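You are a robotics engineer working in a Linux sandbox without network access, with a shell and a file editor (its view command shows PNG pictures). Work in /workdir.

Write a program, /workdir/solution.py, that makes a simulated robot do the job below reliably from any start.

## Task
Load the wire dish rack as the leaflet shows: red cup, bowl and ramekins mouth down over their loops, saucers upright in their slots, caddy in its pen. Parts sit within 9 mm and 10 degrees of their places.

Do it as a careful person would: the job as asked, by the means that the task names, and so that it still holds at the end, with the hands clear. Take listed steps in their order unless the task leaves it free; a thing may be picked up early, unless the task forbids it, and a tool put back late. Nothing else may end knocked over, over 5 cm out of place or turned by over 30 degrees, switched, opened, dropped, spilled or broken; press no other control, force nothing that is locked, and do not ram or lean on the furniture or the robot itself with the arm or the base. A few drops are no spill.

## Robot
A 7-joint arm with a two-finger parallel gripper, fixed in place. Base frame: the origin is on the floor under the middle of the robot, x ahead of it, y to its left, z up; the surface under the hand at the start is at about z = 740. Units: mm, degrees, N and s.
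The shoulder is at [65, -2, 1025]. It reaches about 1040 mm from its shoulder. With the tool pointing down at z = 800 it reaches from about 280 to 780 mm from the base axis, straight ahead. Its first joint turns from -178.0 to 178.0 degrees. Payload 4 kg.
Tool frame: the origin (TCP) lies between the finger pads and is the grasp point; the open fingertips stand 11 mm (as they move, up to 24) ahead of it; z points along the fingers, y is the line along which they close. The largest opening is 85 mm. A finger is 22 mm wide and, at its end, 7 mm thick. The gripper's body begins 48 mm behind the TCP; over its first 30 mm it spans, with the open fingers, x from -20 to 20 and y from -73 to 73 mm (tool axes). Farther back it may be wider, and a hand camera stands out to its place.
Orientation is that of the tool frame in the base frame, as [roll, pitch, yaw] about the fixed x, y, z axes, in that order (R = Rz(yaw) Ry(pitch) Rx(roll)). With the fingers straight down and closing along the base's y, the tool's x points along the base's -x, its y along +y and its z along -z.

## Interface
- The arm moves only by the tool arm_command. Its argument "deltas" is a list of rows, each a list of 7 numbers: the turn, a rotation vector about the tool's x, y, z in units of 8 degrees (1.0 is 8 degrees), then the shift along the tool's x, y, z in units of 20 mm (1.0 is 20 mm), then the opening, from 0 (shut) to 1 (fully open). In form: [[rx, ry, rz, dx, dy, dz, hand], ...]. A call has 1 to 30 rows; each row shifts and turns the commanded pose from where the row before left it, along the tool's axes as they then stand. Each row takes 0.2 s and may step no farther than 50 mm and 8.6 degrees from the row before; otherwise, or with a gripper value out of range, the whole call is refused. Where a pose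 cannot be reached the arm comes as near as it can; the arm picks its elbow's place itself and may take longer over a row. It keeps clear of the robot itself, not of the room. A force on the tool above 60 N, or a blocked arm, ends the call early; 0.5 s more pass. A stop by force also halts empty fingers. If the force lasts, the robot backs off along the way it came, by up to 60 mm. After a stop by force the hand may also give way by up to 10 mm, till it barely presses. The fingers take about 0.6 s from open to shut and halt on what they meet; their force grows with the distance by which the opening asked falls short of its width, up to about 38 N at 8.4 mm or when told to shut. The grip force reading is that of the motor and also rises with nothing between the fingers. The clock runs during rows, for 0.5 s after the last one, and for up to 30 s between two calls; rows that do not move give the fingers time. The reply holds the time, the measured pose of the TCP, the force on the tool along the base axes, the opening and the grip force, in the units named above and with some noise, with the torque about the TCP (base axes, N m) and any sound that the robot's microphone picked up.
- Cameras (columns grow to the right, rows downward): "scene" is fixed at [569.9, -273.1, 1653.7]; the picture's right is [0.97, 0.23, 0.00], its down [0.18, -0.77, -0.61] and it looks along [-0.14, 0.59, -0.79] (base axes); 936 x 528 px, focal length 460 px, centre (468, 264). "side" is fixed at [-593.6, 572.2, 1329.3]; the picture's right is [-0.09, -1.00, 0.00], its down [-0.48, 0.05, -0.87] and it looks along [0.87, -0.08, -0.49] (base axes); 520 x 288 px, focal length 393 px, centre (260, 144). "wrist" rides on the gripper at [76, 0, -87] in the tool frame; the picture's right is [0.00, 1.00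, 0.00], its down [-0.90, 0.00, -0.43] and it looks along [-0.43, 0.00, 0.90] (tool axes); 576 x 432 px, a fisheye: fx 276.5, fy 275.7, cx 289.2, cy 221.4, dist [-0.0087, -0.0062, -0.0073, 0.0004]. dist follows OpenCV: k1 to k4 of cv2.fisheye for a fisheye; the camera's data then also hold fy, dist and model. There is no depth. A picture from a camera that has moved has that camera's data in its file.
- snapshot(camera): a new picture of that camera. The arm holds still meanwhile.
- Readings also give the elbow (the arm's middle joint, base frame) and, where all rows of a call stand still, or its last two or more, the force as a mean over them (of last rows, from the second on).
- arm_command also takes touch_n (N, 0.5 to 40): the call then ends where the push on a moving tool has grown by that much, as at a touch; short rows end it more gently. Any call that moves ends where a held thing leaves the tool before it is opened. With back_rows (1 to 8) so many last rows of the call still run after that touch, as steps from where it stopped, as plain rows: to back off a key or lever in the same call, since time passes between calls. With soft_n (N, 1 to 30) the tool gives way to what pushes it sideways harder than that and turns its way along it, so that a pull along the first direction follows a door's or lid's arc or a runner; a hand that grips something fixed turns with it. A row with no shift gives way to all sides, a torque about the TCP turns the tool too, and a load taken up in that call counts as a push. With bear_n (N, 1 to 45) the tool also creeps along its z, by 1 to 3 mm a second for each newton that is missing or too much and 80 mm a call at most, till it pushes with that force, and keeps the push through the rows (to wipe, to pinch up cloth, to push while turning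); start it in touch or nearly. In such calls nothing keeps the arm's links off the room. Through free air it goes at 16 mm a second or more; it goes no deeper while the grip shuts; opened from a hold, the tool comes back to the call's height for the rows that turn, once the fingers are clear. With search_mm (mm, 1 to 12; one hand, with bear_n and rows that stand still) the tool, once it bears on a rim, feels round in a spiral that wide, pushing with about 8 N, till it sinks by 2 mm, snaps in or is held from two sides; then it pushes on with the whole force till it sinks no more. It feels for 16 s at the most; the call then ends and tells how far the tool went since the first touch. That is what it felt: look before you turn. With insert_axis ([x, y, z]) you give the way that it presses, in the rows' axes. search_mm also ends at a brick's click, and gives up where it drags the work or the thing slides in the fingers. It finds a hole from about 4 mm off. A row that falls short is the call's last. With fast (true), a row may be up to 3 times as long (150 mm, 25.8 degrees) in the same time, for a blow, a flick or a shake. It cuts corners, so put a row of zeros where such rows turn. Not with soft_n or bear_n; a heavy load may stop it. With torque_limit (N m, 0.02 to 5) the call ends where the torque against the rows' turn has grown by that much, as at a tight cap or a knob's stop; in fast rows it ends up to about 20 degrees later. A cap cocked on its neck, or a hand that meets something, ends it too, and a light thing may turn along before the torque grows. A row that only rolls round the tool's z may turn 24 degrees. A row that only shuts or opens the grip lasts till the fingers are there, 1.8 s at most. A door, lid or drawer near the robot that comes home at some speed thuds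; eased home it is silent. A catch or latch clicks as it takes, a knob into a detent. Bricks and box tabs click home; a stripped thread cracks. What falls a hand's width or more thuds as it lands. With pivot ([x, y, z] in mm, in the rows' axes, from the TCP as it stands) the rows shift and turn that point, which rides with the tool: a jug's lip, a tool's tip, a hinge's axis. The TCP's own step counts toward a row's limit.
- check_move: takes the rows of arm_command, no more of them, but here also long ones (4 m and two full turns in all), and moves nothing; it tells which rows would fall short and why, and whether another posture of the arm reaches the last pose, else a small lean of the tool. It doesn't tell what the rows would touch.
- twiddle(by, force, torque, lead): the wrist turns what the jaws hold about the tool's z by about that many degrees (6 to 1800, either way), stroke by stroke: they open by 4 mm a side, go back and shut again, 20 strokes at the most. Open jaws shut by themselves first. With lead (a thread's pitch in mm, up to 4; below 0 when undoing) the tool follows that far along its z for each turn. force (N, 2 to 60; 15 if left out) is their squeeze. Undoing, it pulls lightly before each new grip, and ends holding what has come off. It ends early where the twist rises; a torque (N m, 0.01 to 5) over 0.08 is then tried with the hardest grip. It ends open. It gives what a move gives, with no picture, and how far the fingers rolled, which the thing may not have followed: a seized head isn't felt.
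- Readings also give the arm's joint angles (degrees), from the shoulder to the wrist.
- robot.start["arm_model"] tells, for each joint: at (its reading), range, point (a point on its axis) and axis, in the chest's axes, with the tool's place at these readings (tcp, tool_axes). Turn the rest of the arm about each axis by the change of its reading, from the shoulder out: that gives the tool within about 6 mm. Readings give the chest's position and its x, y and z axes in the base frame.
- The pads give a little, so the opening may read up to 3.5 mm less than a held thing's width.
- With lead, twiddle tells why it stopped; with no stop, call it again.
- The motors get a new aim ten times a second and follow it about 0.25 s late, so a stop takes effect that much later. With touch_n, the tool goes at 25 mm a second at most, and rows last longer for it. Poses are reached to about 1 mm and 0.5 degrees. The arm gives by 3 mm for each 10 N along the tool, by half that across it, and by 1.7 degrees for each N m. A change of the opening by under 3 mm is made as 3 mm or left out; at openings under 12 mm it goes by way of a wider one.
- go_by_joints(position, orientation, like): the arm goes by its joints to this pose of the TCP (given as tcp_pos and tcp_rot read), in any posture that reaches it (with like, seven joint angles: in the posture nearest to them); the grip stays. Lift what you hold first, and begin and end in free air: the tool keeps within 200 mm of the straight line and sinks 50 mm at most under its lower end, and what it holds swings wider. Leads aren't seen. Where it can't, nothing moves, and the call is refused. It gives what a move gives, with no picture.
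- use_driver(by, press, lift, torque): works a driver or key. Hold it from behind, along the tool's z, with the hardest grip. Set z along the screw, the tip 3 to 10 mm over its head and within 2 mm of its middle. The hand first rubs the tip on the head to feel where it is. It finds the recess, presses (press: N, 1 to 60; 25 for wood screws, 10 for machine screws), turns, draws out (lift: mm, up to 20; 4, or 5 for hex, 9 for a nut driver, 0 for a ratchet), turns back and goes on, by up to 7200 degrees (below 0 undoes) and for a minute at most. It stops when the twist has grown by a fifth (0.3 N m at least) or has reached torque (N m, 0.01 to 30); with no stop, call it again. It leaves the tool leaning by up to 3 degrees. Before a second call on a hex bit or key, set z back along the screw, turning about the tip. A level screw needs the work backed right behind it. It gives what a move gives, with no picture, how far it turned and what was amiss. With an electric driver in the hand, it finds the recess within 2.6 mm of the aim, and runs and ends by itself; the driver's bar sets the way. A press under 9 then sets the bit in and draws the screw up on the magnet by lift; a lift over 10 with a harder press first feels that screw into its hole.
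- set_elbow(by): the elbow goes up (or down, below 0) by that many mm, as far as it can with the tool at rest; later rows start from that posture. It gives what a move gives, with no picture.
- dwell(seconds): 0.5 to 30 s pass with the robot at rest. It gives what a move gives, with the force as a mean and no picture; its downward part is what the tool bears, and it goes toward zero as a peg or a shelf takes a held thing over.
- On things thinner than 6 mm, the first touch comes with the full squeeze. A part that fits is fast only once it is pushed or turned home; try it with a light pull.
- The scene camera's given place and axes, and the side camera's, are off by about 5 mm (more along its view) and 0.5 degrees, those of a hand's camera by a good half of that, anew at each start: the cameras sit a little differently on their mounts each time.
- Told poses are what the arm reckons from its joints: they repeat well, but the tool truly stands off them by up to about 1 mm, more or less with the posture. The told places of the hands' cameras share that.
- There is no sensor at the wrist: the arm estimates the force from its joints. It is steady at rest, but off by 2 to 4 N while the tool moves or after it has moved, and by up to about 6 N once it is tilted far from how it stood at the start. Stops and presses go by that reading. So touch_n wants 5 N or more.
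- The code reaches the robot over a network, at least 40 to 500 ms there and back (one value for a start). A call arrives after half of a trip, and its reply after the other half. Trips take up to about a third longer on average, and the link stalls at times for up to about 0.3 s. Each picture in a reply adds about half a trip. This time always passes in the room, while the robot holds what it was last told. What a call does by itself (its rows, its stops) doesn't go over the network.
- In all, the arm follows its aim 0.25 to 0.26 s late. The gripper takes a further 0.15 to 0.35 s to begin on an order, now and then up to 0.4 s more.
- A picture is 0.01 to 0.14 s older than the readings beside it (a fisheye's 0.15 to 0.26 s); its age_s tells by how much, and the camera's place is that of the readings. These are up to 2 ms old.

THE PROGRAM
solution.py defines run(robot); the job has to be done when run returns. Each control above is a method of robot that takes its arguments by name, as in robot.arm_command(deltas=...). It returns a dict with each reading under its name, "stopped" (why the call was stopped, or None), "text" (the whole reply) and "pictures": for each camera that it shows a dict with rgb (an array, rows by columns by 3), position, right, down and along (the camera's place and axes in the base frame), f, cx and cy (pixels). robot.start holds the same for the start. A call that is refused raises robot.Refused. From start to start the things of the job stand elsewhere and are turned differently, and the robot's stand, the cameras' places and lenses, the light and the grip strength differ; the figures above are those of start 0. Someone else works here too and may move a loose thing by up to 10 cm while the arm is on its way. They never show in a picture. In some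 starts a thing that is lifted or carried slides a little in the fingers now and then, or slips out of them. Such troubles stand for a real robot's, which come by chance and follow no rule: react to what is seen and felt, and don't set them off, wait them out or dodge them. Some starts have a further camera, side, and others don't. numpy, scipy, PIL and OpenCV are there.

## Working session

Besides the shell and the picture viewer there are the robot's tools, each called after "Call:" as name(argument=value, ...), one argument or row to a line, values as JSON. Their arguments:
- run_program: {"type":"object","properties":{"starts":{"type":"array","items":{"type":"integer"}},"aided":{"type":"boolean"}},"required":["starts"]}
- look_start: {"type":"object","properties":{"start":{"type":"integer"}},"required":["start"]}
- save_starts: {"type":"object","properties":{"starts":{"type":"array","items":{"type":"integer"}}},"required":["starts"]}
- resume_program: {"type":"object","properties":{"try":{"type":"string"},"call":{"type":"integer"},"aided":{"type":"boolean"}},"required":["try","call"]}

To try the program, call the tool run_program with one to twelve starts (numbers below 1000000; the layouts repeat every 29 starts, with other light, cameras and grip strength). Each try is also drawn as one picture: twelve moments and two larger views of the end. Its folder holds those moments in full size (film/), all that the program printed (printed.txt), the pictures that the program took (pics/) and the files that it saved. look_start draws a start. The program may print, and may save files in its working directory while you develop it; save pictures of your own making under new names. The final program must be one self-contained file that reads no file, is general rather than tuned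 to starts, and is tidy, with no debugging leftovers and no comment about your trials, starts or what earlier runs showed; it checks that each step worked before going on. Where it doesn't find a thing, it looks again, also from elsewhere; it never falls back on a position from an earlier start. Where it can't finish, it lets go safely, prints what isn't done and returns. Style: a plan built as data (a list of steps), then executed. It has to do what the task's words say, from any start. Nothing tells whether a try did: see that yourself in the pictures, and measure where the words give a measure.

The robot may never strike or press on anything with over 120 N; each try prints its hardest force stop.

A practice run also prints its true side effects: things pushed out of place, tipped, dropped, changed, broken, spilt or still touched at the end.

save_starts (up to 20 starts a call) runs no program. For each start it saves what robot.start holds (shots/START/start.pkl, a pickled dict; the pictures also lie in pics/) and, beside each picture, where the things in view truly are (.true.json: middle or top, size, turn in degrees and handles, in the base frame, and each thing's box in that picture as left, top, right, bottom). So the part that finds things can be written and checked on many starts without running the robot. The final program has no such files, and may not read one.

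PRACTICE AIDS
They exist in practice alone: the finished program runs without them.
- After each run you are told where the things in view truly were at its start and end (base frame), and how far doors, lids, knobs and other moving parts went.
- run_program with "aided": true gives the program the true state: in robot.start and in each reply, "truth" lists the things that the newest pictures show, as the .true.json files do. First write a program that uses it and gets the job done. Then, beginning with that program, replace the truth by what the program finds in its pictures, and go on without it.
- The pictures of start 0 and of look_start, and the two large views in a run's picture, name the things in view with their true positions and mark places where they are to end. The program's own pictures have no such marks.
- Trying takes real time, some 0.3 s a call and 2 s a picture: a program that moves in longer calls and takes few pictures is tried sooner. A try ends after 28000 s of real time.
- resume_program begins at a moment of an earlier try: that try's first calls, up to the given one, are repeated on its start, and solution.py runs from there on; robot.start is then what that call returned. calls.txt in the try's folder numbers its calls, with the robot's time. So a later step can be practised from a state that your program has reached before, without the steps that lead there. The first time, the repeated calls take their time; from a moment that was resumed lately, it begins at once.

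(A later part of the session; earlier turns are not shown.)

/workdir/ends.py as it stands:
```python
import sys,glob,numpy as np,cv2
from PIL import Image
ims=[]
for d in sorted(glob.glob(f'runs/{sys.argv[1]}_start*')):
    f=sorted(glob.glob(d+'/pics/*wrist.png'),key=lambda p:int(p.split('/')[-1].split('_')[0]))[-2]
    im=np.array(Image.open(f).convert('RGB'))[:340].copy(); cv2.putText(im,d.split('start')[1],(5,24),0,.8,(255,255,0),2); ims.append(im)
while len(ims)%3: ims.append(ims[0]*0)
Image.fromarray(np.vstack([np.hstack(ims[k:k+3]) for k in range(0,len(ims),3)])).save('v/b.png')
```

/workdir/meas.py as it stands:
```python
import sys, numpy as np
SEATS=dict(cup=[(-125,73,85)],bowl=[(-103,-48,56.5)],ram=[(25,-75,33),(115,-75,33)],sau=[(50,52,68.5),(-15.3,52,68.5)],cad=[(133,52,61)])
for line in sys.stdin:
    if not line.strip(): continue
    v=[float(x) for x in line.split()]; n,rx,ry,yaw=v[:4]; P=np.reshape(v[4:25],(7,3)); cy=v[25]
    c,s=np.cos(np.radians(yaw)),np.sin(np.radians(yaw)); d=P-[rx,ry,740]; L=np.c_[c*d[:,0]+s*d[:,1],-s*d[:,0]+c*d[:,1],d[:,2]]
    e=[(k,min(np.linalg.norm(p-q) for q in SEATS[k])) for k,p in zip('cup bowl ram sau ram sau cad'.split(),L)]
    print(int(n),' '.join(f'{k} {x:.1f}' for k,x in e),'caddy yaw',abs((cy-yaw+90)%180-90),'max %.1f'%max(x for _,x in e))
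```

```bash
cd /workdir && python meas.py <<'E'
124 439 242 -40 389 379 825 330 271 797 409 168 773 463 292 808 479 110 773 512 249 808 574 195 801 -40
125 576 244 -48 546 386 825 471 287 797 538 176 773 605 289 808 599 107 773 652 244 808 705 180 801 133
126 470 -145 -90 543 -20 825 423 -43 797 396 -170 773 525 -131 808 395 -261 773 521 -196 808 521 -279 801 -90
127 422 -154 -94 503 -34 825 383 -49 797 345 -174 773 471 -209 808 338 -263 773 474 -144 808 464 -291 801 86
128 452 -181 -89 523 -55 825 404 -79 797 377 -207 773 506 -167 809 379 -297 773 504 -232 808 506 -314 801 91
129 422 -184 -99 512 -73 825 390 -75 797 343 -197 773 463 -242 808 331 -286 773 477 -178 808 452 -324 801 -99
130 422 -175 -88 488 -47 825 369 -74 797 348 -204 773 471 -159 808 352 -293 773 474 -224 808 479 -307 801 -87
131 475 226 -48 444 366 825 369 269 797 437 155 773 505 272 808 498 90 773 547 222 807 602 162 801 132
132 436 -237 -90 511 -113 825 391 -133 797 360 -351 773 490 -223 807 362 -262 773 489 -289 808 487 -371 801 90
133 476 -163 -92 550 -40 825 431 -60 797 401 -186 773 528 -151 808 398 -277 773 528 -216 808 523 -296 801 -92
134 480 -104 -88 548 23 825 429 -4 797 407 -130 773 534 -87 808 411 -223 773 533 -153 807 538 -235 801 -87
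135 456 -138 -85 517 -7 825 400 -39 797 384 -170 773 505 -120 808 391 -260 773 512 -184 808 519 -267 801 -85
E
python ends.py 017; wc solution.py; grep -n -i -E "open\(|pickle|truth|imwrite|\.save\(|start [0-9]|trial|debug|TODO" solution.py; grep -c "" runs/01[67]_start*/printed.txt; cat runs/01[67]_start*/printed.txt | sort | uniq -c
```

```text
124 cup 1.4 bowl 1.0 ram 1.1 sau 2.4 ram 0.6 sau 1.5 cad 1.4 caddy yaw 0.0 max 2.4
125 cup 0.7 bowl 1.6 ram 1.3 sau 1.4 ram 2.2 sau 4.6 cad 1.4 caddy yaw 1.0 max 4.6
126 cup 0.0 bowl 1.5 ram 1.0 sau 3.3 ram 1.0 sau 1.5 cad 1.4 caddy yaw 0.0 max 3.3
127 cup 0.7 bowl 2.1 ram 0.5 sau 1.7 ram 1.3 sau 2.0 cad 0.9 caddy yaw 0.0 max 2.1
128 cup 0.3 bowl 1.9 ram 0.5 sau 3.2 ram 0.3 sau 2.2 cad 1.0 caddy yaw 0.0 max 3.2
129 cup 2.0 bowl 0.9 ram 1.0 sau 2.6 ram 1.1 sau 1.7 cad 0.7 caddy yaw 0.0 max 2.6
130 cup 2.6 bowl 1.5 ram 1.4 sau 2.7 ram 1.0 sau 2.0 cad 1.0 caddy yaw 1.0 max 2.7
131 cup 2.4 bowl 2.1 ram 2.5 sau 1.7 ram 1.8 sau 2.2 cad 0.6 caddy yaw 0.0 max 2.5
132 cup 2.2 bowl 3.2 ram 1.4 sau 2.8 ram 1.0 sau 2.3 cad 1.4 caddy yaw 0.0 max 3.2
133 cup 3.4 bowl 1.8 ram 1.0 sau 1.6 ram 1.9 sau 2.2 cad 1.8 caddy yaw 0.0 max 3.4
134 cup 0.8 bowl 1.5 ram 1.9 sau 2.6 ram 2.4 sau 1.9 cad 1.4 caddy yaw 1.0 max 2.6
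135 cup 0.8 bowl 1.1 ram 0.8 sau 2.4 ram 1.0 sau 0.9 cad 1.1 caddy yaw 0.0 max 2.4
 1790 10851 84680 solution.py
runs/016_start112/printed.txt:2
runs/016_start113/printed.txt:4
runs/016_start114/printed.txt:1
runs/016_start115/printed.txt:1
runs/016_start116/printed.txt:2
runs/016_start117/printed.txt:2
runs/016_start118/printed.txt:1
runs/016_start119/printed.txt:3
runs/016_start120/printed.txt:2
runs/016_start121/printed.txt:1
runs/016_start122/printed.txt:1
runs/016_start123/printed.txt:2
runs/017_start124/printed.txt:1
runs/017_start125/printed.txt:1
runs/017_start126/printed.txt:1
runs/017_start127/printed.txt:4
runs/017_start128/printed.txt:1
runs/017_start129/printed.txt:1
runs/017_start130/printed.txt:1
runs/017_start131/printed.txt:1
runs/017_start132/printed.txt:5
runs/017_start133/printed.txt:4
runs/017_start134/printed.txt:3
runs/017_start135/printed.txt:1
      1 Looking again: the bowl moved from between the fingers
      1 Looking again: the bowl slipped out of the fingers
      1 Looking again: the caddy slipped out of the fingers
      5 Looking again: the cup slipped out of the fingers
      7 Looking again: the ramekin slipped out of the fingers
      4 Looking again: the saucer moved from between the fingers
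      2 Looking again: the saucer slipped out of the fingers
      1 The bowl slid in the fingers; putting it back for a new grip.
     24 The rack is loaded.
```

View /workdir/v/b.png

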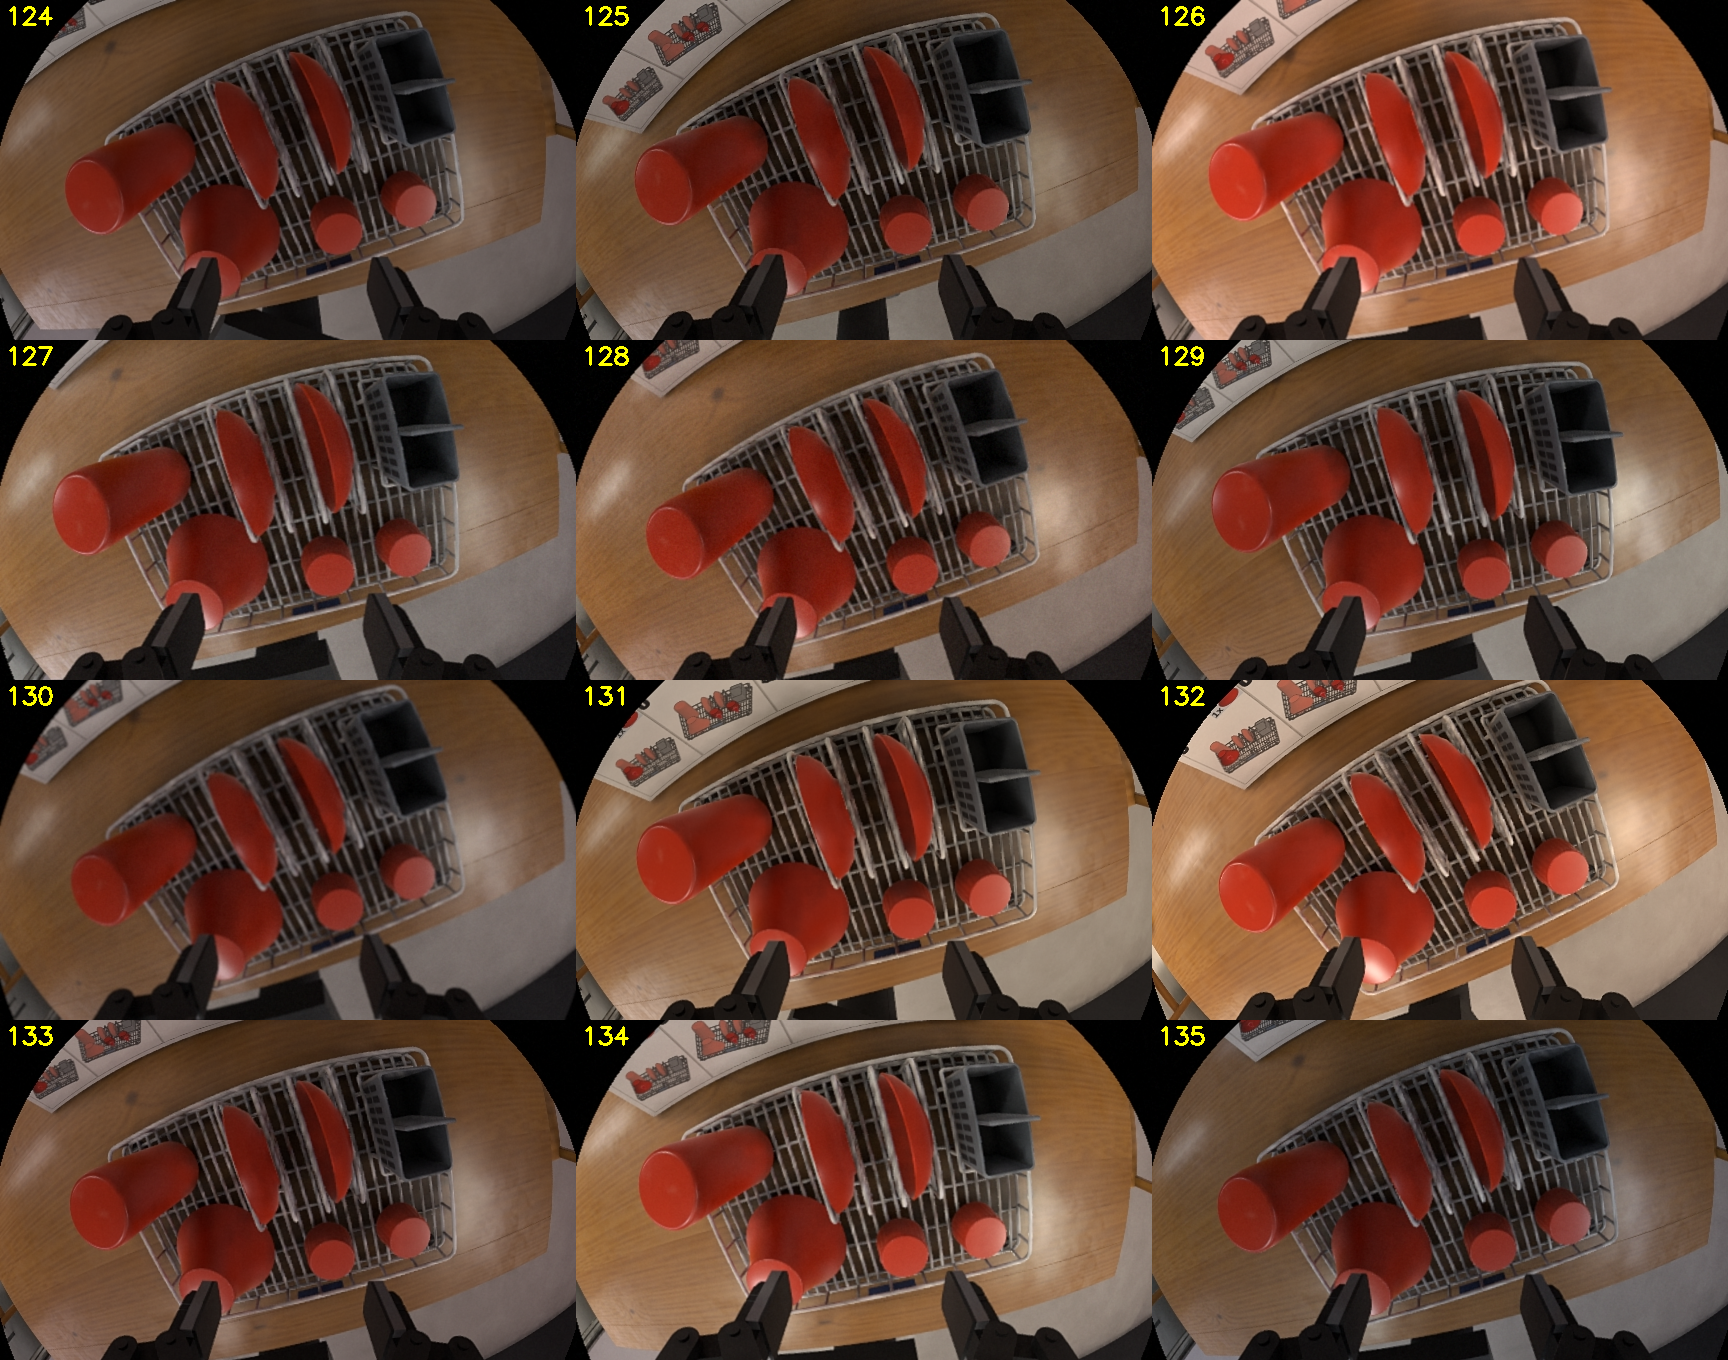

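View /workdir/runs/017_start132/film.png

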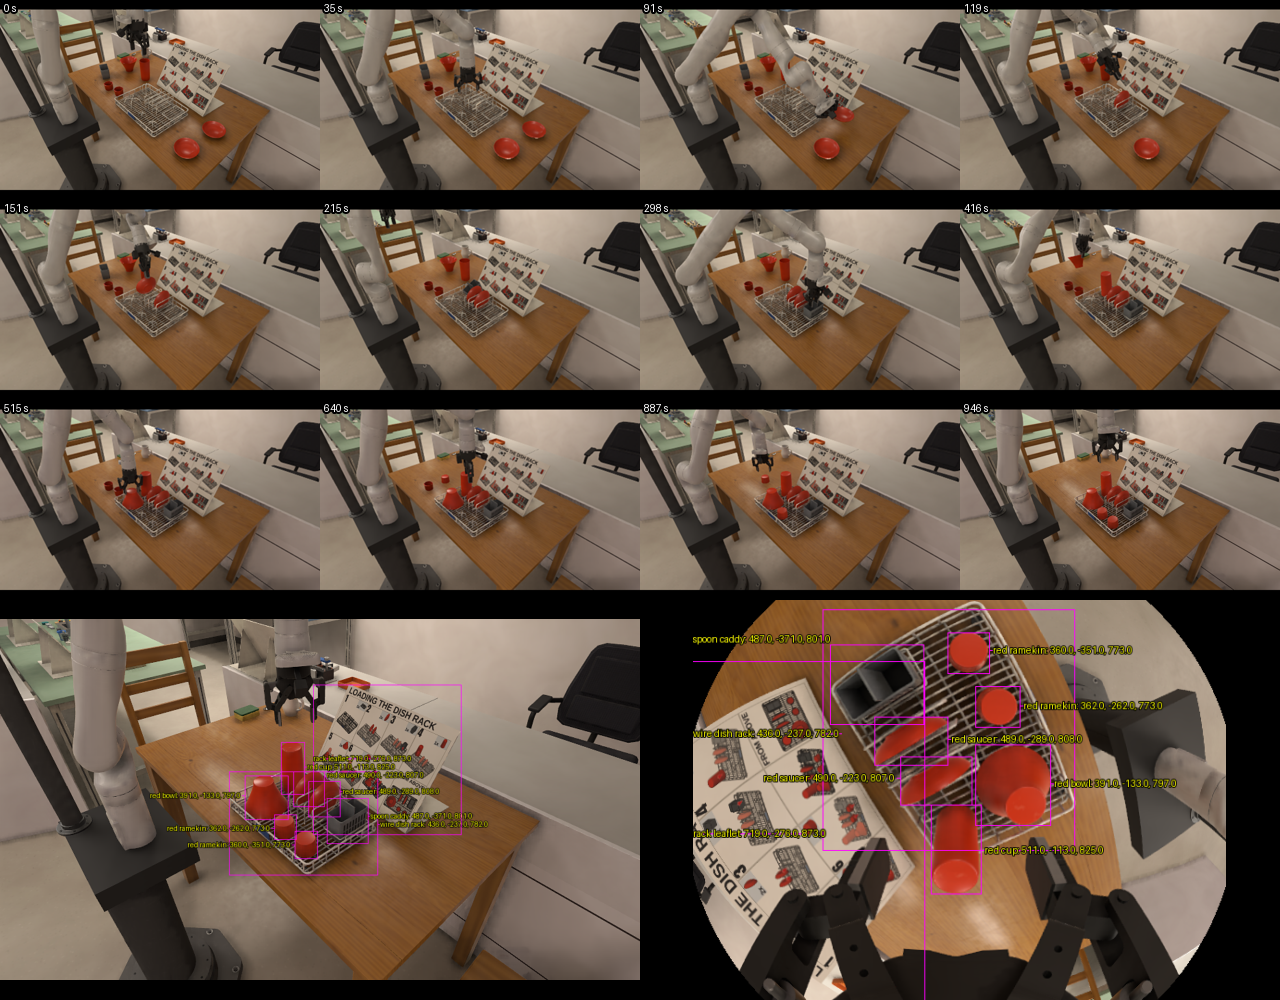

